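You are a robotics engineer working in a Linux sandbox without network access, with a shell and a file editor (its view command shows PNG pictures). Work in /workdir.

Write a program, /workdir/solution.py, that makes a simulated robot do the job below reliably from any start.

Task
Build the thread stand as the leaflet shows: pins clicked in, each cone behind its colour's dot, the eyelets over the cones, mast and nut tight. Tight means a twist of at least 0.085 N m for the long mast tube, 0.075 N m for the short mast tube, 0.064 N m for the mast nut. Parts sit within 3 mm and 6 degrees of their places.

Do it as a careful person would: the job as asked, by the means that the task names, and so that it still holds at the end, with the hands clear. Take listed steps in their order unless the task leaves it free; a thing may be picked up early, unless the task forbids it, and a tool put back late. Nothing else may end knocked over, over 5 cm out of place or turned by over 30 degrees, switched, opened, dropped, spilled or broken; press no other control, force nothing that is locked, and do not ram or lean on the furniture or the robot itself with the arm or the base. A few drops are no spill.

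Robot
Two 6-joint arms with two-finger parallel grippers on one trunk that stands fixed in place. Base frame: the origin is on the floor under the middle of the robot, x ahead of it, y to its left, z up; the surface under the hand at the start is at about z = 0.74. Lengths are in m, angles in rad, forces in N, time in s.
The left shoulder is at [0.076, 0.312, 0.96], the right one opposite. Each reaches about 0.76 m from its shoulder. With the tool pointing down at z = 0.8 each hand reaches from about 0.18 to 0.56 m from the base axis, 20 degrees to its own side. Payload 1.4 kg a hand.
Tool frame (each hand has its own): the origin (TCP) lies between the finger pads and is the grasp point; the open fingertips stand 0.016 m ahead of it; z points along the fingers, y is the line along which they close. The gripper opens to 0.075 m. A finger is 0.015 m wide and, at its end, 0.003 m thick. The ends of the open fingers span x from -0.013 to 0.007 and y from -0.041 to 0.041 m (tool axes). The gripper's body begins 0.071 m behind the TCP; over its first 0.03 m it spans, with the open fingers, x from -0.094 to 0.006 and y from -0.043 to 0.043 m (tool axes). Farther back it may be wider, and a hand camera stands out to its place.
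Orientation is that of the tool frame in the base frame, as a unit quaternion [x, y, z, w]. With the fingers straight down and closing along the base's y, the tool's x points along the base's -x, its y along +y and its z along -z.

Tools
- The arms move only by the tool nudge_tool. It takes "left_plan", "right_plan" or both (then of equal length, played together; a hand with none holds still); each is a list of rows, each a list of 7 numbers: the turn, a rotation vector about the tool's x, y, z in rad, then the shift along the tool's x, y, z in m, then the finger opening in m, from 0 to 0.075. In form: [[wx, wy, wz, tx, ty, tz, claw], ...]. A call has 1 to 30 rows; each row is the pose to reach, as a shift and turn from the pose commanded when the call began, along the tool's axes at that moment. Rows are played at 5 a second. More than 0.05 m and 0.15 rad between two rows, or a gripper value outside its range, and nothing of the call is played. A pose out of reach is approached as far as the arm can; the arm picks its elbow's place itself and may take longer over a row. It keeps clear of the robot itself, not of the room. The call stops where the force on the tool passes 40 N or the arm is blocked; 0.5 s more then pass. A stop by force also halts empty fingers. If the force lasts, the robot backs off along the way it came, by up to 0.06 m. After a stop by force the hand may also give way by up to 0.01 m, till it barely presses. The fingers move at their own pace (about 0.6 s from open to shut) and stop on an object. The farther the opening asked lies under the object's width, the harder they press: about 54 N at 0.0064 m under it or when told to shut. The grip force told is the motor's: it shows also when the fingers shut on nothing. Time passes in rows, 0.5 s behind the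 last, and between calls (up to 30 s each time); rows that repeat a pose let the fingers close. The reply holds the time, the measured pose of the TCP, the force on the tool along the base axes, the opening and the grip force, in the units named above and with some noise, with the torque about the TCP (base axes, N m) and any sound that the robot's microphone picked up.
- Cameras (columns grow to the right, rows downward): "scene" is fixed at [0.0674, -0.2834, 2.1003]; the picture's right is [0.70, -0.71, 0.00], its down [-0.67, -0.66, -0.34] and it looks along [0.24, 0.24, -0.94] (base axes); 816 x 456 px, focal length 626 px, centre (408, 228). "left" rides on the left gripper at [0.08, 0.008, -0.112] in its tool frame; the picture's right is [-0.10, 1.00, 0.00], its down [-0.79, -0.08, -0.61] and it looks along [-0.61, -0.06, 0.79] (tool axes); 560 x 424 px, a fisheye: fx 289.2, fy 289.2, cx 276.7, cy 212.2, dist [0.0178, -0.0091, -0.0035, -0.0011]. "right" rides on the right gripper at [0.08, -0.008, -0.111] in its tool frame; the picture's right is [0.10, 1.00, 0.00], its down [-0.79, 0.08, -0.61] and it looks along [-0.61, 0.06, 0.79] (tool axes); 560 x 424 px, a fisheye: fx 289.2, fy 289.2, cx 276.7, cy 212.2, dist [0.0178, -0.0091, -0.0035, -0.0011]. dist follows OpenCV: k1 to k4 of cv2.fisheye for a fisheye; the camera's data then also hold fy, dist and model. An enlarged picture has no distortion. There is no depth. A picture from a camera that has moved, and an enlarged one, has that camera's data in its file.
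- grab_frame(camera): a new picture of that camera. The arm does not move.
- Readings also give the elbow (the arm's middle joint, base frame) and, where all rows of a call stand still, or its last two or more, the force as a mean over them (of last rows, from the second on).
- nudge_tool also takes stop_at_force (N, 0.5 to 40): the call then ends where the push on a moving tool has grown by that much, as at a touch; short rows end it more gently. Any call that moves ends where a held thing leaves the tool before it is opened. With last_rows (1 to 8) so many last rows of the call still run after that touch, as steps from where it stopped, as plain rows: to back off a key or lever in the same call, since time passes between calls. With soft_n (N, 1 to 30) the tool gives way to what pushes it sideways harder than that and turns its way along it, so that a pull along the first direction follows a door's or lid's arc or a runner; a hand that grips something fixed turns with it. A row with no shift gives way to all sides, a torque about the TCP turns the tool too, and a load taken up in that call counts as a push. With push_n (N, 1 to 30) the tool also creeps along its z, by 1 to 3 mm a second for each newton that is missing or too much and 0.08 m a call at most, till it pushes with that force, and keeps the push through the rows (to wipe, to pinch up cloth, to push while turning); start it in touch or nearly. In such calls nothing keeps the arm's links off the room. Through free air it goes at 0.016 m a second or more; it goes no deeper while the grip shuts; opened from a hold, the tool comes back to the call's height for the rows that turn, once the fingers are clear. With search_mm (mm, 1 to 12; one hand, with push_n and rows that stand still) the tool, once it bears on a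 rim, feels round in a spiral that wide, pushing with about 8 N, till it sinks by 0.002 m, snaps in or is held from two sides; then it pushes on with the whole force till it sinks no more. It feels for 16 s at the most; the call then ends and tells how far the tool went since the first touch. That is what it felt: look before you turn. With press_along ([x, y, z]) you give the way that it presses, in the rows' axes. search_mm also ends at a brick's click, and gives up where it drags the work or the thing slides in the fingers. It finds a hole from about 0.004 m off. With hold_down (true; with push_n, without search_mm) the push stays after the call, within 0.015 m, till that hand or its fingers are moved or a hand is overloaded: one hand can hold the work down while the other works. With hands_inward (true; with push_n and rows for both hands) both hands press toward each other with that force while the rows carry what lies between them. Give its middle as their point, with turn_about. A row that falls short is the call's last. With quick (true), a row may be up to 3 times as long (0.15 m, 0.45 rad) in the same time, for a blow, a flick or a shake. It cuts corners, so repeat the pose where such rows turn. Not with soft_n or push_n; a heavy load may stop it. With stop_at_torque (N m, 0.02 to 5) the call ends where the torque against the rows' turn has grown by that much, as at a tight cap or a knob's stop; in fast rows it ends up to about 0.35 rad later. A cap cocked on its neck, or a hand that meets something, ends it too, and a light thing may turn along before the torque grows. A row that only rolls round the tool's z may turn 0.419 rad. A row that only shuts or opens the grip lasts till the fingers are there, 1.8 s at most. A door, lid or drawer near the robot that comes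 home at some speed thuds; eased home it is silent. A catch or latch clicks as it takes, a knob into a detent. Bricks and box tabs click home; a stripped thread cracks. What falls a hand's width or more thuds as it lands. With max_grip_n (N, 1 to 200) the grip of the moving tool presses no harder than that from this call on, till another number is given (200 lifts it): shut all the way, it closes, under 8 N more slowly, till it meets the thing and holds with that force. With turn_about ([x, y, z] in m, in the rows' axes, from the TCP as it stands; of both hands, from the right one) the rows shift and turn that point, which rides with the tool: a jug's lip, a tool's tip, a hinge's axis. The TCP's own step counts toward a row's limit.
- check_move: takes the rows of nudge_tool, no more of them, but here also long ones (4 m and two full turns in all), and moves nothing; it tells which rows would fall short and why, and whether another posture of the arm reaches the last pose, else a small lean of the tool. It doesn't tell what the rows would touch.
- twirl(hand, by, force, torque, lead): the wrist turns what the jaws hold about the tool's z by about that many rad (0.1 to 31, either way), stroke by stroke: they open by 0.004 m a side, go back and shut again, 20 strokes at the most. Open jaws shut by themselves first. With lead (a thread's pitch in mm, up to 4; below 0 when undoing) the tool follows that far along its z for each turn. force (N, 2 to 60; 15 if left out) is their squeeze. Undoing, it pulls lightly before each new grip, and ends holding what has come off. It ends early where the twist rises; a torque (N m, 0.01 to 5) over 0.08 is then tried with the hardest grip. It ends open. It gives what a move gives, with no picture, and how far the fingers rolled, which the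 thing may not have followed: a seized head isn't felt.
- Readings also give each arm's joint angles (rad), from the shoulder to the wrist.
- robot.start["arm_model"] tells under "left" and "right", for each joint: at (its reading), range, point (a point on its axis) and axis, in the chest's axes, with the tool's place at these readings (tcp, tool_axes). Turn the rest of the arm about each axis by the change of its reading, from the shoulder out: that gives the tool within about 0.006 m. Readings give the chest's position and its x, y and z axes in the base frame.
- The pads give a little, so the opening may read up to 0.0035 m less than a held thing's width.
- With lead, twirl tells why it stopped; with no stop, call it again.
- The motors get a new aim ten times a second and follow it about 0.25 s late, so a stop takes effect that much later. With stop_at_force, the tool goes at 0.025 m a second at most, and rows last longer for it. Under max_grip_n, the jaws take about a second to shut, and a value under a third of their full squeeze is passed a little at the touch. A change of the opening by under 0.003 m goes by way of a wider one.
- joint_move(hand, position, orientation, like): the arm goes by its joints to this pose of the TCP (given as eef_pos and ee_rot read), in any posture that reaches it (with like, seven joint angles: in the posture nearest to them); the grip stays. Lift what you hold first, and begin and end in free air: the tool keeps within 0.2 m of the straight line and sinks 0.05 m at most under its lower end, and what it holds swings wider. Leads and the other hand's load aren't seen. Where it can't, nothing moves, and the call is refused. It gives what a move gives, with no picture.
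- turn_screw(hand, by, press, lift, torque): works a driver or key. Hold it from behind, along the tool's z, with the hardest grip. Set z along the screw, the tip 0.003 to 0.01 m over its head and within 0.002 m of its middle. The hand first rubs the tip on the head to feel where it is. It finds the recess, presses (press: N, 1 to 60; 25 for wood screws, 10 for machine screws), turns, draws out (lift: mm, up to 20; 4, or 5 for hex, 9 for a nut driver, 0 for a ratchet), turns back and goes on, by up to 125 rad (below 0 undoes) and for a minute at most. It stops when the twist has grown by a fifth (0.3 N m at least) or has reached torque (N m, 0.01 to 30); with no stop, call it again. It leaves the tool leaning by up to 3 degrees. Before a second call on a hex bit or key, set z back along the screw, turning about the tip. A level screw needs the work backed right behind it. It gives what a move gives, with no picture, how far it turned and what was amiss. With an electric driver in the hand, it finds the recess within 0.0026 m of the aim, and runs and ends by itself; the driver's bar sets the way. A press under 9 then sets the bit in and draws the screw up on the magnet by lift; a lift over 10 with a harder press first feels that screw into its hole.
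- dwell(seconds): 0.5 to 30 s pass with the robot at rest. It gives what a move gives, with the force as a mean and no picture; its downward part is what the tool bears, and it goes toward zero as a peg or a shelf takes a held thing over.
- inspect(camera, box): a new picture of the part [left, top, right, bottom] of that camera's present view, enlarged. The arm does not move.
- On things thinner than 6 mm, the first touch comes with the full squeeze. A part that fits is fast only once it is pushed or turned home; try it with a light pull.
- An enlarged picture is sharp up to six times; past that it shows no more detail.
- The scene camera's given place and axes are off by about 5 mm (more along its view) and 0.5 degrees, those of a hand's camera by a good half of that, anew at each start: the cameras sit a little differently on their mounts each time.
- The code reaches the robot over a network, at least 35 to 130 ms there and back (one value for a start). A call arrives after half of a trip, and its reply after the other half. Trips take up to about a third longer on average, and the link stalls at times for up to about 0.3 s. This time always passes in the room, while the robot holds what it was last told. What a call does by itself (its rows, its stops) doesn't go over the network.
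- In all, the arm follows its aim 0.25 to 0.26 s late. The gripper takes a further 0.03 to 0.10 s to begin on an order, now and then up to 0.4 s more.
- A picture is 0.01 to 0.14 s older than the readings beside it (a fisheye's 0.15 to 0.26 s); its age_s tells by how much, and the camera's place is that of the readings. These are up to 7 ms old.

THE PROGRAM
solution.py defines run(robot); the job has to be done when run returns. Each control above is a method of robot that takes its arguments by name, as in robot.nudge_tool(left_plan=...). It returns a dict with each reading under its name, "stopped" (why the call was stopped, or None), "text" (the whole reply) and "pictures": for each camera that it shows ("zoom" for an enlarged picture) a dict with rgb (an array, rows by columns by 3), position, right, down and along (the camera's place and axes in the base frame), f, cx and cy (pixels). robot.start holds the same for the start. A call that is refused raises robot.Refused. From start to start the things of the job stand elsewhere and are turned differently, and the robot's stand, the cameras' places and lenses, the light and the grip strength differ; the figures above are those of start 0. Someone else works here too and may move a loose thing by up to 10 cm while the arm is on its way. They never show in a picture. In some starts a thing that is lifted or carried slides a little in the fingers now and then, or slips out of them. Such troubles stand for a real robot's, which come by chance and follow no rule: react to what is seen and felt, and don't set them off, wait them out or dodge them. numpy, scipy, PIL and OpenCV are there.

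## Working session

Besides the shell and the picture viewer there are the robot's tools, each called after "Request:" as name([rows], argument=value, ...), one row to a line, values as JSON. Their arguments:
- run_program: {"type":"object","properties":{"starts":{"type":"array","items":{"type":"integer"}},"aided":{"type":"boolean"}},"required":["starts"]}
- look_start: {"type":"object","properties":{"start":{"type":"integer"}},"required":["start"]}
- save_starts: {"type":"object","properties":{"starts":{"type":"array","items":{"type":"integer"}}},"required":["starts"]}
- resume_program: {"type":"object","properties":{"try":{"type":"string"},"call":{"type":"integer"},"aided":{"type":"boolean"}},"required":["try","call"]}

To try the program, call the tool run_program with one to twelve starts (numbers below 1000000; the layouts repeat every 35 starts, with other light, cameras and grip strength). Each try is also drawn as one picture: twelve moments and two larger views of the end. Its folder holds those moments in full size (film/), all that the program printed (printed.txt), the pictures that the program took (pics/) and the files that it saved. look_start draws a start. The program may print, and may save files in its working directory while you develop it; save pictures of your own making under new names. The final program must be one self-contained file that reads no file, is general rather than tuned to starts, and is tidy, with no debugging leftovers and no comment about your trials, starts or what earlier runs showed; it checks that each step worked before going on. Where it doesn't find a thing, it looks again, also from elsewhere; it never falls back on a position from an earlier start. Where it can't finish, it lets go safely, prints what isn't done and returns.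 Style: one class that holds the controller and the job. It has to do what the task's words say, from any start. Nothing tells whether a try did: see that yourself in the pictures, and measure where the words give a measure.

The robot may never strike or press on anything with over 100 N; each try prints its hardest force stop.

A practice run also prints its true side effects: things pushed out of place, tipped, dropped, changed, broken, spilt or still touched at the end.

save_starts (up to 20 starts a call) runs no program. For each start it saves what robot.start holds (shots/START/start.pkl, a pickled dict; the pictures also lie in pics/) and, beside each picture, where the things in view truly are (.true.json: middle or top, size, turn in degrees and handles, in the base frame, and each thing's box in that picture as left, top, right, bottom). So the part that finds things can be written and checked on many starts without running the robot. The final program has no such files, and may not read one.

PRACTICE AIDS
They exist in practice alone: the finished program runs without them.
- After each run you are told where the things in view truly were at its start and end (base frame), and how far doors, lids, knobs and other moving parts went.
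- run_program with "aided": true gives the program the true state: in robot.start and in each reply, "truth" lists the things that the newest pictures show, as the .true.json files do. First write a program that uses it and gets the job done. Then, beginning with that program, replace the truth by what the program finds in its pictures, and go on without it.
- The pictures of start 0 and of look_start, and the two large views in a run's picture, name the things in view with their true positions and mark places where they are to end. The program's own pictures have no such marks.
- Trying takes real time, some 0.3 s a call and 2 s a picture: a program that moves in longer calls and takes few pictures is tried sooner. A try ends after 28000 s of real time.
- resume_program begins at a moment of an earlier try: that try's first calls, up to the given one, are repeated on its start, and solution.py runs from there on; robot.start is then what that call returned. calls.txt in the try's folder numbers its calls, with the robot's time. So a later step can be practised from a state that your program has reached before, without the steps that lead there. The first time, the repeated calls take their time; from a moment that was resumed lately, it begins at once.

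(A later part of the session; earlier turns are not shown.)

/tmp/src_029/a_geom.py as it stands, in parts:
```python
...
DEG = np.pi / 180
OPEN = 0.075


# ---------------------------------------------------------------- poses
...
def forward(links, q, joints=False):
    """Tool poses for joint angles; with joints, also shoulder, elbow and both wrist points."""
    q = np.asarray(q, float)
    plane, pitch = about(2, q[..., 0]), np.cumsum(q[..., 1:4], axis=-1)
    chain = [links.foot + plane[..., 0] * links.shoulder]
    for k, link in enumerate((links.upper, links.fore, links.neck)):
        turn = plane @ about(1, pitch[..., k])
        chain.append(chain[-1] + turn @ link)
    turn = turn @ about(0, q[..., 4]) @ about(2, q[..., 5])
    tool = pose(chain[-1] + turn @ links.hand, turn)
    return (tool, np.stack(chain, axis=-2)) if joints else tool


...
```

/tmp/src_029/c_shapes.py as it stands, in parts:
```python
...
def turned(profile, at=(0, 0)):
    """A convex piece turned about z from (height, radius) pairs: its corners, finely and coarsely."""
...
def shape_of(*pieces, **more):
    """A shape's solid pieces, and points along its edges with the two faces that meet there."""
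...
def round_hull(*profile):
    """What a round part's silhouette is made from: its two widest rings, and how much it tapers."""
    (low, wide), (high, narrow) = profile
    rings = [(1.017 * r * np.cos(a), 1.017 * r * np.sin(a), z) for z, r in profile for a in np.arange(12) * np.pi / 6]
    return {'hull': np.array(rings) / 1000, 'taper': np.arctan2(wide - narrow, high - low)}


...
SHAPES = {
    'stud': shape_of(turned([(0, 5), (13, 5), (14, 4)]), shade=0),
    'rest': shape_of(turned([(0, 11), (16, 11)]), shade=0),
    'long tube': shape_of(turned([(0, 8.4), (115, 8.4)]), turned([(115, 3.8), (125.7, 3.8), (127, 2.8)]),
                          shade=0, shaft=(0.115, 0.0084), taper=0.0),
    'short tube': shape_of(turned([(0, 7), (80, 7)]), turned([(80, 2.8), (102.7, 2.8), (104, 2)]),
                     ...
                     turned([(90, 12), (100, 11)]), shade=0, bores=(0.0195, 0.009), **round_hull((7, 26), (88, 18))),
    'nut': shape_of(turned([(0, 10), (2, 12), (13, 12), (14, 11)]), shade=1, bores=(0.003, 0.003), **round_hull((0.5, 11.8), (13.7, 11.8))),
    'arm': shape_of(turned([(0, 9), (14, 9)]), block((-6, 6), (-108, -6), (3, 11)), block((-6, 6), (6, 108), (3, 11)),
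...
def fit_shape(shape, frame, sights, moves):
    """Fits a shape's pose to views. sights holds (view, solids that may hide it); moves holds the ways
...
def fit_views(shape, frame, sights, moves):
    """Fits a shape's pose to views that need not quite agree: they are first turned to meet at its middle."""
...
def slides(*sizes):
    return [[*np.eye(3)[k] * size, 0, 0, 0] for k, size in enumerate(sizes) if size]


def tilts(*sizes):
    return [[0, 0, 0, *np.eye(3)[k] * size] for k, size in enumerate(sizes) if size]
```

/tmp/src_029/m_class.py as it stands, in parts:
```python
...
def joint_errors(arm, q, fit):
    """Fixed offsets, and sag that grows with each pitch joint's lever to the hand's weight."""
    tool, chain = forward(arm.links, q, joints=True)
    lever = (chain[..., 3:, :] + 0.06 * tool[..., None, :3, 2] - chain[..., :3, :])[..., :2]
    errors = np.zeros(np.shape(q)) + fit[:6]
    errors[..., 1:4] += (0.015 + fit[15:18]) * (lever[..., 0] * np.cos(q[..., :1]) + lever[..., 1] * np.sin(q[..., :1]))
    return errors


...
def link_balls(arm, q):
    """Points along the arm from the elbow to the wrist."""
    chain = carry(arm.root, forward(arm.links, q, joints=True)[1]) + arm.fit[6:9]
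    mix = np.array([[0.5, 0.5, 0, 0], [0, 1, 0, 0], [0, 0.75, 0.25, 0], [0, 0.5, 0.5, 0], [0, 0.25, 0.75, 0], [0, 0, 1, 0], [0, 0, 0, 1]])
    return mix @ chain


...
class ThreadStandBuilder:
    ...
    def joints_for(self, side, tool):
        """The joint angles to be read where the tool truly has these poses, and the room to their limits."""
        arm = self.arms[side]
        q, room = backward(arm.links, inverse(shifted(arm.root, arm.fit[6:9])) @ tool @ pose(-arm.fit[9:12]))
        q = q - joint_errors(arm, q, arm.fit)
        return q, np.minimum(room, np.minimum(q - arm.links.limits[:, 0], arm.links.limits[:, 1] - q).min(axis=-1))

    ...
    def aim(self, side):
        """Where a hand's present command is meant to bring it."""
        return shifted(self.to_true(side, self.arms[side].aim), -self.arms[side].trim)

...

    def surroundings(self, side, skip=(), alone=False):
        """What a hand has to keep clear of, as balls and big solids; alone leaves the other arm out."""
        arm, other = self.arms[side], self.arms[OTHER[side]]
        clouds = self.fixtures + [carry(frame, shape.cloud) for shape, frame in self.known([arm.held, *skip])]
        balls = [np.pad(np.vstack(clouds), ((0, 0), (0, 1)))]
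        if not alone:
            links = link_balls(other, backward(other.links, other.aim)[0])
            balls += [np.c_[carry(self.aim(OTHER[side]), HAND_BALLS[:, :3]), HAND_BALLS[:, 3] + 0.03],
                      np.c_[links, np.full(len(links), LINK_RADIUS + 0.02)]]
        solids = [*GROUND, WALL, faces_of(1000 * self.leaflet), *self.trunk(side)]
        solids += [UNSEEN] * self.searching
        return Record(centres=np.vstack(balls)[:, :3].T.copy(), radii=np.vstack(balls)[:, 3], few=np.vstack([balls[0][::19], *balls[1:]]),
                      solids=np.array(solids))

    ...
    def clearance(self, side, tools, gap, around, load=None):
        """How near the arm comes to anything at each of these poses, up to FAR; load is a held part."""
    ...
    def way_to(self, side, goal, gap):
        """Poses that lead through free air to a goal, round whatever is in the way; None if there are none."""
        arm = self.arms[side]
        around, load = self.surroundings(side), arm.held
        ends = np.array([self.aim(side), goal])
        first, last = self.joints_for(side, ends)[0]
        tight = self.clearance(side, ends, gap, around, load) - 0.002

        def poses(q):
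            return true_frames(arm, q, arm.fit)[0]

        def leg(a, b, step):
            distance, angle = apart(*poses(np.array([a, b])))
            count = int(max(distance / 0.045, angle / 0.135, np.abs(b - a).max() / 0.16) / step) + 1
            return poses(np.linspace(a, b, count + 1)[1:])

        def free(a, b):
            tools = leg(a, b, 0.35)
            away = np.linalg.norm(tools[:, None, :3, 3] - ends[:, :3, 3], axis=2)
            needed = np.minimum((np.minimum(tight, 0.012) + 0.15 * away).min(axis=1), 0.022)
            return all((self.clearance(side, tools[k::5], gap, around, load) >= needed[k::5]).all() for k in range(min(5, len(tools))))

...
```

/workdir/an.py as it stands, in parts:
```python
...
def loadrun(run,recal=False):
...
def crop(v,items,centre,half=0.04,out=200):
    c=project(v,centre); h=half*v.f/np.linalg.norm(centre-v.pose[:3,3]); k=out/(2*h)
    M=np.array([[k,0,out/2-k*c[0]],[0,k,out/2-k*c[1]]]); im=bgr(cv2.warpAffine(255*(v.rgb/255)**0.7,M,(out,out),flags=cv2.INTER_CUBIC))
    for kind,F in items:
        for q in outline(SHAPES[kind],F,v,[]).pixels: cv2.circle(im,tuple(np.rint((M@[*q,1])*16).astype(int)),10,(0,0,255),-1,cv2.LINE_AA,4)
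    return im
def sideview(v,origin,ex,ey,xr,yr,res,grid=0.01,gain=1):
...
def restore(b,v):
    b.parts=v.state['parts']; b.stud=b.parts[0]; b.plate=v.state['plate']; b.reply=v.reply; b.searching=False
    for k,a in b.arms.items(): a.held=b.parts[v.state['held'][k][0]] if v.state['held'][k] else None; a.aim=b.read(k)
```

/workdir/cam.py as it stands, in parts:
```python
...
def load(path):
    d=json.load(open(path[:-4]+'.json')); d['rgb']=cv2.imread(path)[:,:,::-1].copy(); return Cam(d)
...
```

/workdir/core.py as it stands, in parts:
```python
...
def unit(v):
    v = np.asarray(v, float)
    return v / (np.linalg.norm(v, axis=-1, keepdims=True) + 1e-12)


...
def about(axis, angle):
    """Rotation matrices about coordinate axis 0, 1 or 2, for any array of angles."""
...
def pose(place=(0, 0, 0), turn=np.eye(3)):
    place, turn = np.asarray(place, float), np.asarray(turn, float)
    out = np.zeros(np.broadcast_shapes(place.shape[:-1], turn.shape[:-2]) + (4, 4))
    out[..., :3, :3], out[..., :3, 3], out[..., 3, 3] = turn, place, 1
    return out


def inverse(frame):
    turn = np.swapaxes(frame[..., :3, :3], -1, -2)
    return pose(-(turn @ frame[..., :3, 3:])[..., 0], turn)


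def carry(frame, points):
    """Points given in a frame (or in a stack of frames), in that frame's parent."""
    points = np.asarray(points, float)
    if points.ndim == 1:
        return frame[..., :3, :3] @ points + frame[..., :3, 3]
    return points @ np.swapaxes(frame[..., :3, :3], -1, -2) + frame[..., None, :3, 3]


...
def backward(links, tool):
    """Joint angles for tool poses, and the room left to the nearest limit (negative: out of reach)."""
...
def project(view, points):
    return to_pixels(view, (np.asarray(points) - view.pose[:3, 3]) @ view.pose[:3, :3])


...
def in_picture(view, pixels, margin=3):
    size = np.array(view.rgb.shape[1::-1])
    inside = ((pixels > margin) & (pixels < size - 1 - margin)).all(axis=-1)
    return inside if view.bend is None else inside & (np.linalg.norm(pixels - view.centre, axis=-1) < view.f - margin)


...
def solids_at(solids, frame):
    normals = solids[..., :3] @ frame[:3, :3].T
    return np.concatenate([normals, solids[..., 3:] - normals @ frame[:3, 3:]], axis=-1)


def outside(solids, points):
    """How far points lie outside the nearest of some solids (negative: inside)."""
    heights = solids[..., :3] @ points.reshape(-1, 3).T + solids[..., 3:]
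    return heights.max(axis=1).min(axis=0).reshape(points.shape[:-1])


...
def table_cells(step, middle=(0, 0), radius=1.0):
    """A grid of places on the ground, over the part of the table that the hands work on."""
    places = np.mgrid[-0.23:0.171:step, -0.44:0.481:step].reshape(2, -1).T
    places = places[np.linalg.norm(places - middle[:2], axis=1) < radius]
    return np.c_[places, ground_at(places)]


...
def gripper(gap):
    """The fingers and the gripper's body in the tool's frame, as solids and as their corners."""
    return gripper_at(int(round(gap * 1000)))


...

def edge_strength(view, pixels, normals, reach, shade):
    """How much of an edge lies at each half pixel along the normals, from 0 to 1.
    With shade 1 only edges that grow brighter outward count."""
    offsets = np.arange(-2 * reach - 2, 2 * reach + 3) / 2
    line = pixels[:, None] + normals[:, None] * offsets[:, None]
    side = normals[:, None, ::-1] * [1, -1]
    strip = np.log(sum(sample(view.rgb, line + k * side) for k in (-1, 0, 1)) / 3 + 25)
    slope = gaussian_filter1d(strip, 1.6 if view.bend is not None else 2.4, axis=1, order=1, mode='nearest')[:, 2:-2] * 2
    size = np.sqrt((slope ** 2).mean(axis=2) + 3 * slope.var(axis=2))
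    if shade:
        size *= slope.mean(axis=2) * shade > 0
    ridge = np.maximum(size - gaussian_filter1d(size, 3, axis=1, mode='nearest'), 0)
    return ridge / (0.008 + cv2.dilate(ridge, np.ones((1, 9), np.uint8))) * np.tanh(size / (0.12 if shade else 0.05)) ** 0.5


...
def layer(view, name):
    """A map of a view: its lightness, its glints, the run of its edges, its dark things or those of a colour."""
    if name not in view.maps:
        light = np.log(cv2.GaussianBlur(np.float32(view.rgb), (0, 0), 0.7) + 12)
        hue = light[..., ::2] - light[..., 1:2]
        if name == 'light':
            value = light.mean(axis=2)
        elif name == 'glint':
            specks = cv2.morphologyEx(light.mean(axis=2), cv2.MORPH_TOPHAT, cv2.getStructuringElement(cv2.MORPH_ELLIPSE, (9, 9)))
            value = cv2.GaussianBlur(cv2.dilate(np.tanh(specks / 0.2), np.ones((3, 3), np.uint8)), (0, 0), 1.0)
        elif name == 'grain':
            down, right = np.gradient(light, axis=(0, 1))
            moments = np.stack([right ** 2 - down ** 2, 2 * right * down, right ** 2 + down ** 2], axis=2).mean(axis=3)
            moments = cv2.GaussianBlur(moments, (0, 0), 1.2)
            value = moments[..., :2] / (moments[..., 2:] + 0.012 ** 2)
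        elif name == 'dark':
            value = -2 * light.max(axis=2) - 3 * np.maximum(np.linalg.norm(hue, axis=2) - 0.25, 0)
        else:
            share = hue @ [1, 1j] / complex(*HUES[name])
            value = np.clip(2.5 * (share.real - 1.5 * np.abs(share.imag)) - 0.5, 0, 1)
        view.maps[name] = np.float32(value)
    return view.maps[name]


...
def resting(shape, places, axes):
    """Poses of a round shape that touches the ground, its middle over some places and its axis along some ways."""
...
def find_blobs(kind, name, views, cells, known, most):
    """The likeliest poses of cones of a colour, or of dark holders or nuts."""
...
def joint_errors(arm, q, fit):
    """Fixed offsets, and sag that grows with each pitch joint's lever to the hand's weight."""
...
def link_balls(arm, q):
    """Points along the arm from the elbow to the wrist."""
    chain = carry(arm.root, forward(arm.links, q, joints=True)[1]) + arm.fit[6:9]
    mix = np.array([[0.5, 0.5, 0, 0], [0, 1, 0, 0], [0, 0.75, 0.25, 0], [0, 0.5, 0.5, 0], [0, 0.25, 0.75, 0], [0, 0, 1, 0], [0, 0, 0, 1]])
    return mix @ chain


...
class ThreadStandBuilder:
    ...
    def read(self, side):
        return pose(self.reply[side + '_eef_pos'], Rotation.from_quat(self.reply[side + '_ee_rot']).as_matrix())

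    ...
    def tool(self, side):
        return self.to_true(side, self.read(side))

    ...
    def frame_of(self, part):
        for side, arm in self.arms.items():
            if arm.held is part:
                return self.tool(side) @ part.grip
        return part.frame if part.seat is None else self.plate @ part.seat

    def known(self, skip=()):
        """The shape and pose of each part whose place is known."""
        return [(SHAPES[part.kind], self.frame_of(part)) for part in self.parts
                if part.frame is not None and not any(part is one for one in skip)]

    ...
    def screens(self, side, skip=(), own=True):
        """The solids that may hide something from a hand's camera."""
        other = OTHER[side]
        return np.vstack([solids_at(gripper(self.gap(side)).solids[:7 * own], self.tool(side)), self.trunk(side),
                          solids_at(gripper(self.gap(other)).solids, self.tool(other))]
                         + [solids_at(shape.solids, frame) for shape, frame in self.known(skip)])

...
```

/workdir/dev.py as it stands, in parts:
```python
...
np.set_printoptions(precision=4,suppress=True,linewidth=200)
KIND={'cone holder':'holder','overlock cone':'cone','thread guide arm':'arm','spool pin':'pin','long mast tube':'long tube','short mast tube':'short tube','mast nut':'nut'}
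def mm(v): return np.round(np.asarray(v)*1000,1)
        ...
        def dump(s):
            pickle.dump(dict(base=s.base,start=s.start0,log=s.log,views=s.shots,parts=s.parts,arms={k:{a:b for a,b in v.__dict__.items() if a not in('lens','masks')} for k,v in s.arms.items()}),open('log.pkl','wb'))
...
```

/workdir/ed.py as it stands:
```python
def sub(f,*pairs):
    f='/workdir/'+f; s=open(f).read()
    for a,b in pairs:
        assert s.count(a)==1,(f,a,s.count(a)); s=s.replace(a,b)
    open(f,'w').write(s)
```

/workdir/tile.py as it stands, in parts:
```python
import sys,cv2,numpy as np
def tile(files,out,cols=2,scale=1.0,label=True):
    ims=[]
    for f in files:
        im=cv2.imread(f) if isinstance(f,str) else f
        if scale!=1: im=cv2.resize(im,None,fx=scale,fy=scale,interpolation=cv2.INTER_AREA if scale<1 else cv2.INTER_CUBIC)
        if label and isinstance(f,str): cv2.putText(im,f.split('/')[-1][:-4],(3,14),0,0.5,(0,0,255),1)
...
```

```bash
cd /workdir; cat > /tmp/a8.py <<'E'
from an import *
b,V,L=loadrun('029_start316')
l=b.arms['right'].links; print({k:mm(v) for k,v in vars(l).items() if k!='limits'})
v=[v for v in V if v.n==1526][0]; restore(b,v)
A=[p for p in b.parts if p.kind=='arm'][0]; P=carry(b.frame_of(A),SHAPES['arm'].cloud)
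for n,side in ((1525,'right'),(1527,'right'),(1528,'right'),(1529,'right'),(1552,'left'),(1554,'left'),(1555,'left'),(1556,'left'),(1579,'right'),(1581,'right'),(1582,'right'),(1514,'left'),(1517,'left'),(1521,'left')):
    b.reply=L[n-1][2]; arm=b.arms[side]; q=backward(arm.links,b.read(side))[0]; T=b.tool(side)
    balls=link_balls(arm,q+joint_errors(arm,q,arm.fit)); d=cdist(balls,P)
    W=T@pose(-arm.links.hand); N=W@pose(turn=about(2,-q[5]))
    loc=carry(inverse(N),P); k=np.argsort(np.linalg.norm(loc-[-0.05,0,0.01],axis=1))[:1]
    print(n,side,'balls',mm(d.min(axis=1)[-3:]),'grip',mm(outside(solids_at(gripper(0.04).solids,T),P).min()),'pre-roll frame',mm(loc[k]),'tool',mm(carry(inverse(T),P[k])),'pitchjoint',mm(carry(inverse(N),balls[-2])), q.round(2))
E
python /tmp/a8.py; ls runs/029_start316/film | head -20
```

```text
{'foot': array([  60. , -300. ,  960.1]), 'shoulder': np.float64(20.0), 'upper': array([  0.1,  -0. , 264. ]), 'fore': array([-60.1,   0. , 244.9]), 'neck': array([ 0. , -0. , 74.1]), 'hand': array([ 44. ,   0.1, 166.3])}
1525 right balls [173.7 127.1  86.7] grip 45.8 pre-roll frame [[-81.8 -14.9  23.8]] tool [[-119.9   33.8 -142.5]] pitchjoint [  2.2   1.2 -71.9] [ 0.66  0.74  1.41  0.93 -0.01  0.6 ]
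1527 right balls [158.2 112.4  73.9] grip 34.5 pre-roll frame [[-69.3 -13.7  13.3]] tool [[-109.3   26.8 -153. ]] pitchjoint [  2.2   2.6 -71.9] [ 0.65  0.8   1.34  0.95 -0.02  0.58]
1528 right balls [154.7 107.5  71.7] grip 32.5 pre-roll frame [[-67.9 -12.6   8.1]] tool [[-107.7   26.6 -158.2]] pitchjoint [  2.2   2.7 -71.9] [ 0.65  0.8   1.37  0.85 -0.03  0.58]
1529 right balls [156.3 106.5  75.4] grip 35.9 pre-roll frame [[-71.8 -12.8   5.3]] tool [[-111.1   28.6 -161. ]] pitchjoint [  2.2   2.6 -71.9] [ 0.65  0.78  1.44  0.75 -0.02  0.58]
1552 left balls [160.3 123.9  83.9] grip 43.7 pre-roll frame [[-77.8  29.6  23.4]] tool [[-120.6  -32.7 -142.9]] pitchjoint [  0.1  -0.1 -73.1] [-0.75  0.96  1.03  1.1  -0.01 -0.77]
1554 left balls [141.7 106.3  70.5] grip 32.6 pre-roll frame [[-70.6  18.8   9. ]] tool [[-107.3  -36.5 -157.3]] pitchjoint [  0.  -3. -73.] [-0.73  1.03  0.94  1.16  0.03 -0.78]
1555 left balls [138.6 102.   68.4] grip 31.1 pre-roll frame [[-68.8  18.2   4.8]] tool [[-105.6  -35.7 -161.5]] pitchjoint [ -0.  -3. -73.] [-0.73  1.04  0.95  1.12  0.03 -0.79]
1556 left balls [137.5  97.8  69.3] grip 32.1 pre-roll frame [[-69.4  19.1  -0.5]] tool [[-106.7  -35.4 -166.8]] pitchjoint [ -0.  -3. -73.] [-0.73  1.02  1.01  1.02  0.03 -0.78]
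1579 right balls [174.9 117.8  78.1] grip 43.3 pre-roll frame [[-84.7  -3.4  24.8]] tool [[-120.5   36.4 -141.4]] pitchjoint [  2.9  23.6 -68.4] [ 0.5   0.58  1.76  0.58 -0.32  0.48]
1581 right balls [162.5 106.5  66.8] grip 30.4 pre-roll frame [[-72.2   0.5  20.2]] tool [[-108.2   33.  -146.1]] pitchjoint [  3.   24.5 -68.1] [ 0.49  0.62  1.7   0.58 -0.33  0.47]
1582 right balls [160.6 103.5  68.3] grip 31.6 pre-roll frame [[-73.3   0.2  15.9]] tool [[-109.3   33.4 -150.3]] pitchjoint [  3.   24.6 -68. ] [ 0.5   0.63  1.73  0.48 -0.33  0.47]
1514 left balls [164.6 124.8  90.4] grip 53.2 pre-roll frame [[-80.4  39.9  19.9]] tool [[-128.5  -30.3 -146.4]] pitchjoint [  0.3   4.8 -72.9] [-0.77  0.93  1.12  0.99 -0.08 -0.8 ]
1517 left balls [155.4 113.2  94.8] grip 59.2 pre-roll frame [[-85.   44.   -4.9]] tool [[-134.6  -31.1 -171.2]] pitchjoint [  0.3   4.7 -72.9] [-0.77  0.95  1.19  0.91 -0.08 -0.81]
1521 left balls [149.1 106.6  97.8] grip 60.3 pre-roll frame [[-86.1  44.4 -18.8]] tool [[-135.6  -31.5 -185.1]] pitchjoint [  0.3   4.7 -72.9] [-0.77  0.98  1.2   0.87 -0.08 -0.81]
00_0s.png
01_62s.png
02_113s.png
03_231s.png
04_379s.png
05_592s.png
06_863s.png
07_1069s.png
08_1316s.png
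09_1707s.png
10_2097s.png
11_2515s.png
```

```bash
cd /workdir; cat > /tmp/a9.py <<'E'
from an import *
import glob
# find hand pictures that show the other arm's wrist from near by
ims=[]
for run in ('029_start316','029_start332'):
    b,V,L=loadrun(run)
    for v in V:
        if not v.whole: continue
        o=OTHER[v.side]; b.reply=v.reply; arm=b.arms[o]; q=backward(arm.links,b.read(o))[0]; q=q+joint_errors(arm,q,arm.fit)
        balls=link_balls(arm,q); W=b.tool(o)@pose(-arm.links.hand); N=W@pose(turn=about(2,-q[5]))
        loc=carry(inverse(v.pose),balls[-1]); px=project(v,balls[-1])
        if loc[2]>0 and in_picture(v,px,40):
            sideon=abs(unit(balls[-1]-v.pose[:3,3])@N[:3,1])
            ims.append((np.linalg.norm(loc)/max(sideon,0.2),v,N,balls))
ims.sort(key=lambda t:t[0]); out=[]
for d,v,N,balls in ims[:6]:
    print(d,v.n)
    im=sideview(v,N[:3,3],N[:3,0],-N[:3,2],(-0.14,0.16),(-0.2,0.16),0.0008,0.02,1.6); out.append(im)
tile(out,'/tmp/o.png',3)
E
python /tmp/a9.py
```

```text
0.8034790721073307 5
0.8078393047572107 24
0.8490759113086473 5
0.8573254238676312 23
0.8577984153264513 18
0.8805332917593389 160
```

View /tmp/o.png

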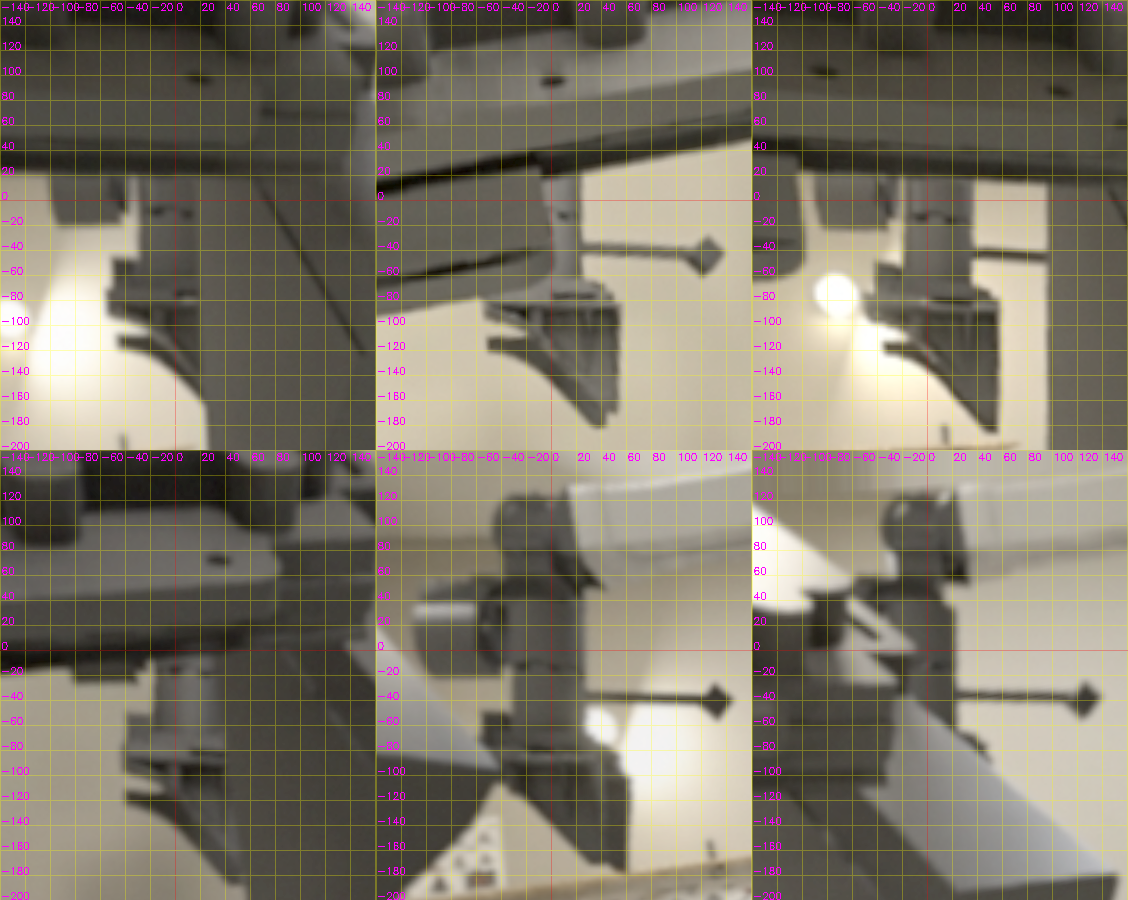

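```bash
cd /workdir; cat > /tmp/e1.py <<'E'
from ed import sub
sub('src/a_geom.py',
('''    """Tool poses for joint angles; with joints, also shoulder, elbow and both wrist points."""''',
 '''    """Tool poses for joint angles; with joints, also shoulder, elbow, both wrist points and the motor that juts out there."""'''),
('''    turn = turn @ about(0, q[..., 4]) @ about(2, q[..., 5])
    tool = pose(chain[-1] + turn @ links.hand, turn)
    return (tool, np.stack(chain, axis=-2)) if joints else tool''',
'''    motor, turn = chain[-1] + turn @ WRIST_MOTOR, turn @ about(0, q[..., 4]) @ about(2, q[..., 5])
    tool = pose(chain[-1] + turn @ links.hand, turn)
    return (tool, np.stack([*chain, motor], axis=-2)) if joints else tool'''),
('''OPEN = 0.075
''','''OPEN = 0.075
WRIST_MOTOR = np.array([-0.062, 0.0, -0.008])
'''))
sub('src/m_class.py',
('chain[..., 3:, :] + 0.06','chain[..., 3:4, :] + 0.06'),
('''    mix = np.array([[0.5, 0.5, 0, 0], [0, 1, 0, 0], [0, 0.75, 0.25, 0], [0, 0.5, 0.5, 0], [0, 0.25, 0.75, 0], [0, 0, 1, 0], [0, 0, 0, 1]])
    return mix @ chain''',
'''    return np.clip(1 - np.abs(np.subtract.outer([0.5, 1, 1.25, 1.5, 1.75, 2, 3, 4], range(5))), 0, 1) @ chain'''),
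('''    def surroundings(self, side, skip=(), alone=False):
        """What a hand has to keep clear of, as balls and big solids; alone leaves the other arm out."""''',
'''    def surroundings(self, side, skip=(), alone=False, berth=0.025):
        """What a hand has to keep clear of, as balls and big solids. The other arm is given a berth; alone leaves it out."""'''),
('HAND_BALLS[:, 3] + 0.03]','HAND_BALLS[:, 3] + berth]'),
('LINK_RADIUS + 0.02)]','LINK_RADIUS + berth)]'),
('''        around, load = self.surroundings(side), arm.held
        ends = np.array([self.aim(side), goal])
        first, last = self.joints_for(side, ends)[0]
        tight = self.clearance(side, ends, gap, around, load) - 0.002
''','''        ends, load = np.array([self.aim(side), goal]), arm.held
        first, last = self.joints_for(side, ends)[0]
        crowded, tight = (self.clearance(side, ends, gap, self.surroundings(side, alone=alone), load) - 0.002 for alone in (False, True))
        around = self.surroundings(side, berth=0.025 + min(0, (crowded - tight.clip(max=0.012)).min()))
'''),
('''            needed = np.minimum((np.minimum(tight, 0.012) + 0.15 * away).min(axis=1), 0.022)''',
'''            needed = np.minimum(tight + 0.6 * away, tight.clip(0, 0.012) + 0.15 * away).min(axis=1).clip(max=0.022)'''))
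sub('src/c_shapes.py',
("""'nut': shape_of(turned([(0, 10), (2, 12), (13, 12), (14, 11)]), shade=1, bores=(0.003, 0.003), **round_hull((0.5, 11.8), (13.7, 11.8))),""",
"""'nut': shape_of(turned([(0, 8.9), (3, 8.9)]), turned([(3, 11.8), (14, 11.8)]), shade=1, bores=(0.003, 0.003), **round_hull((1.5, 11.8), (14, 11.8))),"""))
E
python /tmp/e1.py; ./build.sh; cat > /tmp/a10.py <<'E'
from an import *
b,V,L=loadrun('029_start316')
lt=[t for t in b.robot.start['truth'] if t['name']=='long mast tube']; O=np.array([lt[0]['centre'][0]-0.045,lt[0]['centre'][1]+0.18,0.769])
ims=[]
sh=SHAPES['nut']
for ns in ((1045,1048,1051),(1544,1547,1550),(1571,1574,1577),(1598,1601,1604)):
    vs=[v for v in V if v.n in ns]; t=[t for t in vs[0].truth if t['name']=='mast nut'][0]; T=np.array(t['centre'])-O
    ax=np.array([np.cos((t['yaw']-90)*DEG),np.sin((t['yaw']-90)*DEG),0])
    for sg in (1,-1):
        F=resting(sh,T,sg*ax); f=fit_views(sh,F,[(v,[]) for v in vs],slides(0.0025,0.0025,0.002)+tilts(0.05,0.05,0.1))
        print(ns,sg,round(f.share,2),round(f.seen),mm(carry(f.frame,sh.middle)-T),f.frame[:3,2].round(2))
        for v in vs:
            g=fit_shape(sh,f.frame,[(v,[])],slides(0.002,0.002,0.002)); print('    ',round(g.share,2),end='')
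            ims.append(crop(v,[('nut',g.frame)],T,0.02,200))
        print()
tile(ims,'/tmp/o.png',6)
E
python /tmp/a10.py
```

```text
(1045, 1048, 1051) 1 0.66 115 [-1.  -0.  -1.9] [ 0.83  0.55 -0.02]
     0.72     0.55     0.65
(1045, 1048, 1051) -1 0.52 117 [-1.8  1.6  0.1] [-0.83 -0.55  0.02]
     0.54     0.52     0.47
(1544, 1547, 1550) 1 0.53 120 [-0.1  0.2  1.8] [ 1.    0.02 -0.  ]
     0.44     0.52     0.62
(1544, 1547, 1550) -1 0.43 124 [ 0.6 -0.3  2.9] [-1.    0.01 -0.01]
     0.33     0.5     0.47
(1571, 1574, 1577) 1 0.5 124 [0.8 0.3 1.2] [1.   0.01 0.  ]
     0.46     0.51     0.54
(1571, 1574, 1577) -1 0.41 124 [1.7 0.3 1.7] [-1.    0.01 -0.01]
     0.32     0.48     0.42
(1598, 1601, 1604) 1 0.51 124 [0.8 0.5 1.2] [1.   0.01 0.  ]
     0.45     0.51     0.54
(1598, 1601, 1604) -1 0.4 123 [1.8 0.5 1.6] [-1.    0.02 -0.01]
     0.31     0.51     0.42
```

View /tmp/o.png

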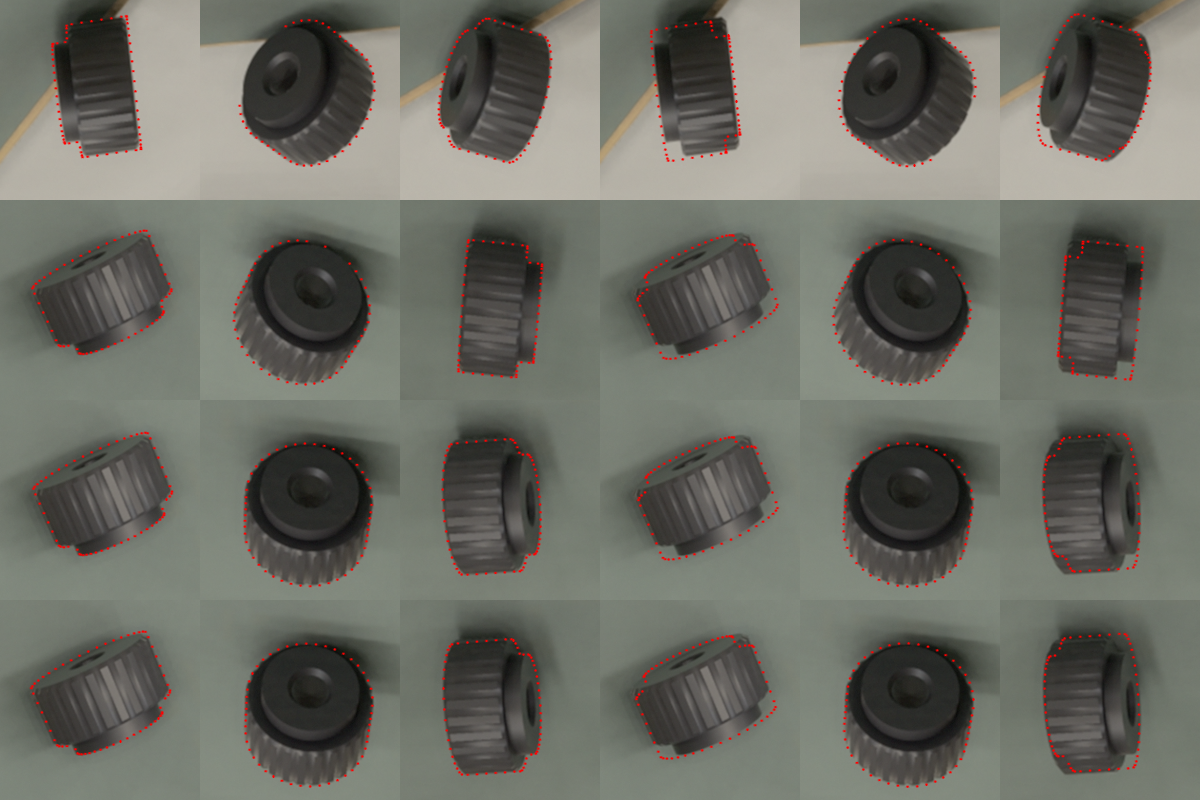

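```bash
cd /workdir; cat > /tmp/e2.py <<'E'
from ed import sub
sub('src/d_finding.py',
("""            value = -2 * light.max(axis=2) - 3 * np.maximum(np.linalg.norm(hue, axis=2) - 0.25, 0)""",
"""            value = KG[0] * hue.mean(axis=2).clip(-0.15, 0.03) - 2 * light.max(axis=2) - 3 * np.maximum(np.linalg.norm(hue, axis=2) - 0.25, 0)"""))
sub('src/c_shapes.py',
("""    With shade 1 only edges that grow brighter outward count.""","""    With shade 1 only edges that grow brighter or greener outward count, as round something grey on the board."""),
("""    size = np.sqrt((slope ** 2).mean(axis=2) + 3 * slope.var(axis=2))
    if shade:
        size *= slope.mean(axis=2) * shade > 0
""","""    size = np.sqrt((slope ** 2).mean(axis=2) + 3 * slope.var(axis=2))
    if shade:
        greener = KG[1] * np.maximum(slope @ [-0.5, 1, -0.5], 0)
        size = np.hypot(size, greener) * (slope.mean(axis=2) + greener > 0)
"""),
("def edge_strength","KG = [6, 4]\ndef edge_strength"))
E
python /tmp/e2.py; ./build.sh; cat > /tmp/a11.py <<'E'
from an import *
import core,glob
# closer-look triples of holders, true and false, from saved runs
def cases(run):
    b,V,L=loadrun(run); out=[]
    lt=[t for t in b.robot.start['truth'] if t['name']=='long mast tube']; O=np.array([lt[0]['centre'][0]-0.045,lt[0]['centre'][1]+0.18,0.769])
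    k=0
    while k<len(V)-5:
        if all(V[k+2*j].whole and not V[k+2*j+1].whole and V[k+2*j+1].n==V[k+2*j].n+1 for j in range(3)):
            zs=[V[k+2*j+1] for j in range(3)]
            W=[unit(v.pose[:3,2]) for v in zs]; A=sum(np.eye(3)-np.outer(w,w) for w in W); c=np.linalg.solve(A,sum((np.eye(3)-np.outer(w,w))@v.pose[:3,3] for w,v in zip(W,zs)))
            T=[t for v in zs for t in v.truth if t['name'] in KIND]; t=min(T,key=lambda t:np.linalg.norm(np.array(t['centre'])-O-c)); d=np.linalg.norm(np.array(t['centre'])-O-c)
            out.append(Record(run=run,n=V[k].n,views=[V[k+2*j] for j in range(3)],zooms=zs,c=c,t=t if d<0.025 else None,T=np.array(t['centre'])-O)); k+=6
        else: k+=1
    for c in out:
        restore(b,c.zooms[0]); c.screens=[]
        for z in c.zooms: restore(b,z); c.screens.append(b.screens(z.side))
        c.known=[carry(frame, piece) for shape, frame in b.known() for piece in shape.pieces]
    return out
C=[]
for run in sorted(glob.glob('runs/02[789]_start*')):
    try: C+=cases(run[5:])
    except Exception as e: print(run,repr(e))
C=[c for c in C if c.t is None or c.t['name'] in('cone holder','mast nut')]
for c in C: print(c.run,c.n,mm(c.c),c.t and (c.t['name'],c.t['tilt']))
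pickle.dump(C,open('/tmp/cases.pkl','wb'))
E
python /tmp/a11.py | awk '{print}' | cut -c1-100 | paste - - | head -70
```

```text
027_start247 77 [ 35.7 367.3 137.9] None	027_start247 86 [-228.3  249.3  113. ] None
027_start247 95 [-149.9  244.8  127.2] None	027_start247 104 [ 58.7 304.7 137.7] None
027_start247 114 [  45.8 -170.5  138.5] None	027_start247 123 [  49.1 -234.1  135.4] None
027_start247 133 [ 46.2 241.1 139.9] None	027_start247 142 [ 54.2 274.2 133.1] None
027_start247 151 [-30.7 199.5 136.7] None	027_start247 160 [-36.5 166.6 139.9] None
027_start251 72 [-146.6 -180.4  140.3] None	027_start251 81 [-154.3 -249.9  136. ] None
027_start251 91 [-111.   316.1  115.9] None	027_start251 101 [-224.7   65.2  132.9] None
027_start251 110 [  20.  -150.9  140.8] None	027_start251 119 [  36.6 -228.1  138.7] None
027_start251 129 [ 53.7 234.2 132.4] None	027_start251 138 [ 49.8 189.  128.1] None
027_start251 147 [ 16.9 206.9 132.4] None	027_start251 156 [  7.5 253.7 133.4] None
027_start251 557 [-164.5  207.2  130.7] None	027_start251 722 [-232.1   69.5  118.1] None
027_start251 770 [-229.3   74.6  121.6] None	027_start251 803 [-224.1   71.4  139.9] None
027_start252 75 [ -56.2 -236.1  139.1] None	027_start252 84 [-152.2 -173.6  140.4] None
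027_start252 93 [-127.9 -255.6  152.2] None	027_start252 102 [ -57.4 -166.6  142.7] None
027_start252 113 [ 23.3 328.1 123.6] None	027_start252 124 [-133.1  149.5  132.3] None
027_start252 134 [ 57.7 234.  117.9] None	027_start252 144 [  48.2 -166.   142. ] None
027_start252 153 [  18.6 -196.1  136.2] None	027_start252 163 [ 59.8 213.4 144. ] None
027_start252 172 [ 10.2 188.5 140.9] None	027_start252 181 [ 33.5 218.3 135.2] None
027_start252 190 [-197.   164.5  143.7] None	027_start252 200 [-196.6   94.   143.4] None
027_start252 210 [-197.3  112.7  142.4] None	027_start252 220 [-198.1  165.9  145.1] None
027_start252 230 [-200.1   92.4  145.7] None	027_start252 240 [-175.7  139.5  138.1] None
027_start252 287 [  9.6 234.8 142.7] None	027_start255 72 [-144.3 -246.1  141.9] None
027_start255 81 [ -57.1 -183.6  140.1] None	027_start255 91 [112.6 314.9 134.8] None
027_start255 102 [ 80.9 288.  141.9] None	027_start255 112 [  48.9 -171.5  137.2] None
027_start255 121 [  38.4 -247.9  143.1] None	027_start255 131 [ 61.1 233.9 133.4] None
027_start255 140 [  7.1 175.8 140. ] None	027_start255 149 [ 54.4 213.5 137.4] None
027_start255 158 [-11.9 197.3 134.3] None	027_start255 167 [113.3 319.3 130.5] None
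027_start255 511 [171.7 308.5 116.1] None	027_start259 77 [  34.3 -162.4  152.7] None
027_start259 87 [  26.8 -225.7  141.7] None	027_start259 97 [ 56.5 235.2 133.3] None
027_start259 106 [ -2.2 165.  129.1] None	027_start259 115 [ 51.2 228.3 137.8] None
027_start259 124 [  6.1 253.7 136.1] None	027_start267 72 [-162.2 -175.5  158.5] None
027_start267 82 [ -51.3 -175.9  141.1] None	027_start267 92 [ 59.9 328.3 119.3] None
027_start267 101 [-179.4  287.9  274.3] None	027_start267 113 [  49.8 -165.1  141.1] None
027_start267 122 [-172.7 -187.   160.8] None	027_start267 131 [-44.6  14.9 101.3] None
027_start267 147 [ 25.5 244.1 144. ] None	027_start267 156 [ 47.5 228.  124.5] None
027_start267 165 [ 22.4 -36.7 123.7] None	027_start267 175 [-149.7 -139.8  186.2] None
027_start267 184 [-189.  -128.3  145.6] None	027_start267 194 [-171.1 -179.2  148.9] None
027_start267 205 [ -60.6 -215.5  101.1] None	027_start267 220 [ -19.  -251.6  106.1] None
027_start267 235 [-175.7 -154.8  172.4] None	027_start267 284 [  49.2 -234.5  134.9] None
027_start267 294 [  9.1 190.9 144.9] None	027_start267 778 [-95.5 265.2 143.8] None
029_start316 81 [-123.4 -255.   135.8] None	029_start316 90 [-207.7   69.   113.2] None
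029_start316 100 [-207.4  195.7  132.2] None	029_start316 109 [-213.2  262.1  143.8] None
029_start316 121 [ 55.6 298.8 133.9] None	029_start316 131 [  33.8 -161.6  153.5] None
029_start316 141 [  36.  -228.4  138.3] None	029_start316 151 [ 50.7 233.5 129.4] None
029_start316 160 [ 48.1 186.6 127.2] None	029_start316 169 [  5.1 165.2 130.9] None
029_start316 178 [  5.1 211.8 132.9] None	029_start316 724 [-217.3  278.9  133.1] None
029_start316 804 [ -57.9 -175.9  141.1] None	029_start316 1044 [ 98.6 200.4 114.9] None
029_start316 1543 [-153.5    4.9  118.8] None	029_start316 1570 [-153.5    5.2  119.6] None
029_start316 1597 [-151.9    5.1  119.5] None	029_start321 76 [-114.5  349.1  121.1] None
029_start321 85 [ 63.4 298.5 128.3] None	029_start321 94 [ 67.  279.4 126.7] None
029_start321 104 [  33.3 -164.7  151.4] None	029_start321 114 [  31.6 -229.   139.3] None
029_start321 124 [ 57.3 233.8 132. ] None	029_start321 133 [  6.1 196.9 135.8] None
029_start321 142 [ 47.3 223.  135.5] None	029_start321 151 [ -2.8 206.6 136.1] None
029_start321 198 [-231.    74.8  131.7] None	029_start321 230 [-230.    59.4  128.5] None
029_start321 278 [-194.4  129.7  149.2] None	029_start322 81 [-222.9  337.3   87.5] None
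029_start322 95 [  48.  -166.2  143.5] None	029_start322 104 [  43.4 -241.   139.9] None
029_start322 114 [ 59.1 186.7 128.4] None	029_start322 123 [ 13.  170.  137.6] None
029_start322 132 [  2.7 228.  134.7] None	029_start322 141 [ 56.2 246.8 136.4] None
029_start322 174 [ 37.3 -13.1 150.2] None	029_start322 675 [-67.7 247.5 131.1] None
029_start322 684 [-147.8   61.9  111.2] None	029_start322 732 [-58.6 233.  118.3] None
029_start322 780 [-55.1 229.6 116.8] None	029_start322 819 [-60.6 231.  118.4] None
029_start322 866 [-70.  247.3 133.7] None	029_start323 83 [-157.3 -281.2  155.6] None
029_start323 93 [-179.8  315.2  141.2] None	029_start323 102 [ 56.3 281.3 121.2] None
029_start323 112 [  49.3 -165.9  141.4] None	029_start323 121 [  49.4 -238.8  136.2] None
029_start323 131 [ 55.7 214.4 144.6] None	029_start323 140 [  7.5 225.8 138.4] None
029_start323 149 [ 36.6 230.2 144.7] None	029_start323 158 [-20.8 164.4 137.6] None
029_start323 651 [-184.2  308.6  144.8] None	029_start323 1021 [ -96.1 -151.2  120.2] None
029_start323 1051 [ -97.9 -140.9  137.5] None	029_start332 80 [-147.5 -177.1  138.7] None
029_start332 89 [-135.5 -260.9  140.8] None	029_start332 99 [-83.3 351.1 147.2] None
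029_start332 109 [  45.4 -167.9  139.7] None	029_start332 118 [  37.4 -245.6  141.1] None
```

```bash
cd /workdir; sed -i 's/W=\[unit(v.pose\[:3,2\]) for v in zs\]/W=[rays(v,np.array(v.rgb.shape[1::-1])\/2) for v in zs]/; s/^for c in C: print.*/print(" ".join("%s:%d:%s"%(c.run[-3:],c.n,c.t and c.t["name"][5]+str(int(c.t["tilt"]))) for c in C))/' /tmp/a11.py; python /tmp/a11.py
```

```text
247:77:h19 247:86:h0 247:95:h0 247:104:n0 251:91:h19 251:101:h97 251:557:h0 251:722:h97 251:770:h97 251:803:h97 252:113:h0 252:124:h0 252:134:n0 252:190:None 252:200:None 252:210:None 252:220:None 252:230:None 252:240:None 255:91:h19 255:102:n0 255:167:h19 255:511:h0 267:92:h20 267:101:None 267:122:None 267:131:None 267:147:None 267:165:None 267:175:None 267:184:None 267:194:None 267:205:None 267:220:None 267:235:None 267:778:h0 316:90:h0 316:100:h20 316:109:h21 316:121:n0 316:724:h21 316:1044:n90 316:1543:n90 316:1570:n90 316:1597:n90 321:76:h19 321:85:n0 321:94:n0 321:198:h97 321:230:h97 321:278:h97 322:81:None 322:675:h97 322:684:None 322:732:h97 322:780:h97 322:819:h97 322:866:h97 323:93:h33 323:102:n0 323:651:h32 332:99:h97 337:95:h0 337:104:h0 337:113:h20 337:122:None 337:137:None 337:147:None 337:156:None 337:675:h29 337:726:h0 344:100:h26 344:109:h19 344:118:h21 344:718:h20 348:78:h21 348:87:h20 348:96:h19 348:520:h19 348:673:h19
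```

```bash
cd /workdir; cat > /tmp/a12.py <<'E'
from an import *
import core,sys
core.KG[:]=eval(sys.argv[1])
C=pickle.load(open('/tmp/cases.pkl','rb')); sh=SHAPES['holder']; out=[]
for c in C:
    if c.t and (c.t['name']!='cone holder' or c.t['tilt']<25): continue
    for v in c.views: v.maps={}
    mid=c.T if c.t else c.c
    G=find_blobs('holder','dark',c.views,table_cells(0.004,mid+[0.003,0.003,0],0.02),[] if c.t else c.known,1)
    sights=[(z,s if not c.t else []) for z,s in zip(c.zooms,c.screens)]
    fits=[(fit_views(sh,g.frame,sights,slides(0.0025,0.0025,0.002)+tilts(0.05,0.05,0.1)),g) for g in G]
    if not fits: out.append('%s:%d %s none'%(c.run[-3:],c.n,c.t and c.t['tilt'])); continue
    f,g=max(fits,key=lambda x:x[0].share)
    out.append('%s:%d %s blob %.2f share %.2f (2nd %.2f) tilt %d head %d err %.0f'%(c.run[-3:],c.n,c.t and (int(c.t['tilt']),int(c.t['yaw'])),g.score,f.share,max([x.share for x,_ in fits if x.frame[:3,2]@f.frame[:3,2]<0.9],default=0),np.arccos(f.frame[2,2])/DEG,np.arctan2(f.frame[1,2],f.frame[0,2])/DEG,1000*np.linalg.norm((carry(f.frame,sh.middle)-mid)[:2])))
print('\n'.join(out))
E
(python /tmp/a12.py "[0,0]" > /tmp/k0.txt &  python /tmp/a12.py "[6,4]" > /tmp/k1.txt; wait); paste -d'|' /tmp/k0.txt <(cut -d' ' -f3- /tmp/k1.txt) | grep -v "none|none"
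```

```text
251:101 (97, -65) blob 0.36 share 0.24 (2nd 0.16) tilt 101 head 169 err 1|-65) blob 0.35 share 0.15 (2nd 0.13) tilt 25 head -109 err 3
251:722 (97, -65) blob 0.27 share 0.16 (2nd 0.14) tilt 3 head 81 err 8|-65) blob 0.49 share 0.17 (2nd 0.15) tilt 14 head 39 err 7
251:770 (97, -65) blob 0.35 share 0.14 (2nd 0.12) tilt 31 head -132 err 14|-65) blob 0.38 share 0.14 (2nd 0.13) tilt 32 head -131 err 14
251:803 (97, -65) blob 0.39 share 0.17 (2nd 0.15) tilt 27 head -123 err 16|-65) blob 0.41 share 0.18 (2nd 0.15) tilt 26 head -128 err 17
267:101 None blob 0.41 share 0.20 (2nd 0.18) tilt 171 head 76 err 1|blob 0.59 share 0.49 (2nd 0.24) tilt 31 head 86 err 6
267:175 None blob 0.18 share 0.10 (2nd 0.07) tilt 20 head -38 err 24|blob 0.11 share 0.03 (2nd 0.03) tilt 98 head 17 err 12
267:194 None blob 0.31 share 0.16 (2nd 0.10) tilt 177 head 142 err 29|blob 0.29 share 0.14 (2nd 0.11) tilt 176 head 122 err 29
267:205 None blob 0.24 share 0.03 (2nd 0.03) tilt 103 head 179 err 13|blob 0.25 share 0.08 (2nd 0.07) tilt 101 head 177 err 11
321:198 (97, -65) blob 0.31 share 0.16 (2nd 0.11) tilt 13 head -161 err 17|-65) blob 0.33 share 0.17 (2nd 0.17) tilt 13 head -161 err 16
321:230 (97, -65) blob 0.39 share 0.14 (2nd 0.11) tilt 16 head 45 err 7|-65) blob 0.32 share 0.19 (2nd 0.14) tilt 100 head 75 err 2
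321:278 (97, -65) blob 0.41 share 0.20 (2nd 0.16) tilt 97 head 79 err 8|-65) blob 0.41 share 0.19 (2nd 0.17) tilt 99 head 79 err 7
322:675 (97, 171) blob 0.37 share 0.16 (2nd 0.14) tilt 89 head 104 err 5|171) blob 0.52 share 0.42 (2nd 0.16) tilt 96 head 91 err 1
322:684 None blob 0.12 share 0.24 (2nd 0.18) tilt 88 head -83 err 11|blob 0.18 share 0.23 (2nd 0.20) tilt 90 head 83 err 9
322:732 (97, 171) blob 0.33 share 0.20 (2nd 0.14) tilt 94 head 94 err 3|171) blob 0.49 share 0.38 (2nd 0.15) tilt 98 head 90 err 2
322:780 (97, 171) blob 0.30 share 0.32 (2nd 0.15) tilt 96 head 91 err 2|171) blob 0.48 share 0.42 (2nd 0.18) tilt 96 head 91 err 3
322:819 (97, 171) blob 0.39 share 0.16 (2nd 0.12) tilt 90 head 101 err 3|171) blob 0.50 share 0.40 (2nd 0.14) tilt 96 head 91 err 1
322:866 (97, 171) blob 0.31 share 0.11 (2nd 0.08) tilt 175 head 46 err 7|171) blob 0.45 share 0.16 (2nd 0.13) tilt 29 head -96 err 2
323:93 (33, -119) blob 0.58 share 0.30 (2nd 0.16) tilt 31 head 141 err 3|-119) blob 0.62 share 0.31 (2nd 0.18) tilt 33 head 139 err 2
323:651 (32, -119) blob 0.57 share 0.32 (2nd 0.17) tilt 29 head 141 err 1|-119) blob 0.61 share 0.34 (2nd 0.18) tilt 29 head 140 err 1
332:99 (97, 0) blob 0.48 share 0.38 (2nd 0.21) tilt 95 head 94 err 2|0) blob 0.43 share 0.26 (2nd 0.19) tilt 99 head 93 err 8
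337:675 (29, -24) blob 0.37 share 0.54 (2nd 0.17) tilt 26 head 87 err 2|-24) blob 0.42 share 0.52 (2nd 0.16) tilt 26 head 87 err 1
344:100 (26, -20) blob 0.66 share 0.25 (2nd 0.09) tilt 24 head -174 err 1|-20) blob 0.73 share 0.30 (2nd 0.14) tilt 26 head -173 err 1
```

```bash
cd /workdir; cat > /tmp/a13.py <<'E'
from an import *
C=pickle.load(open('/tmp/cases.pkl','rb')); sh=SHAPES['holder']; ims=[]
for c in C:
    if c.t and c.t['tilt']>90 and c.t['name']=='cone holder' and (c.run[-3:],c.n) in (('251',101),('251',722),('321',198),('321',230),('321',278),('332',99),('322',866),('251',803)):
        for z in c.zooms: ims.append(crop(z,[],c.T,0.04,210))
tile(ims,'/tmp/o.png',6)
E
python /tmp/a13.py
```

```text
(no output)
```

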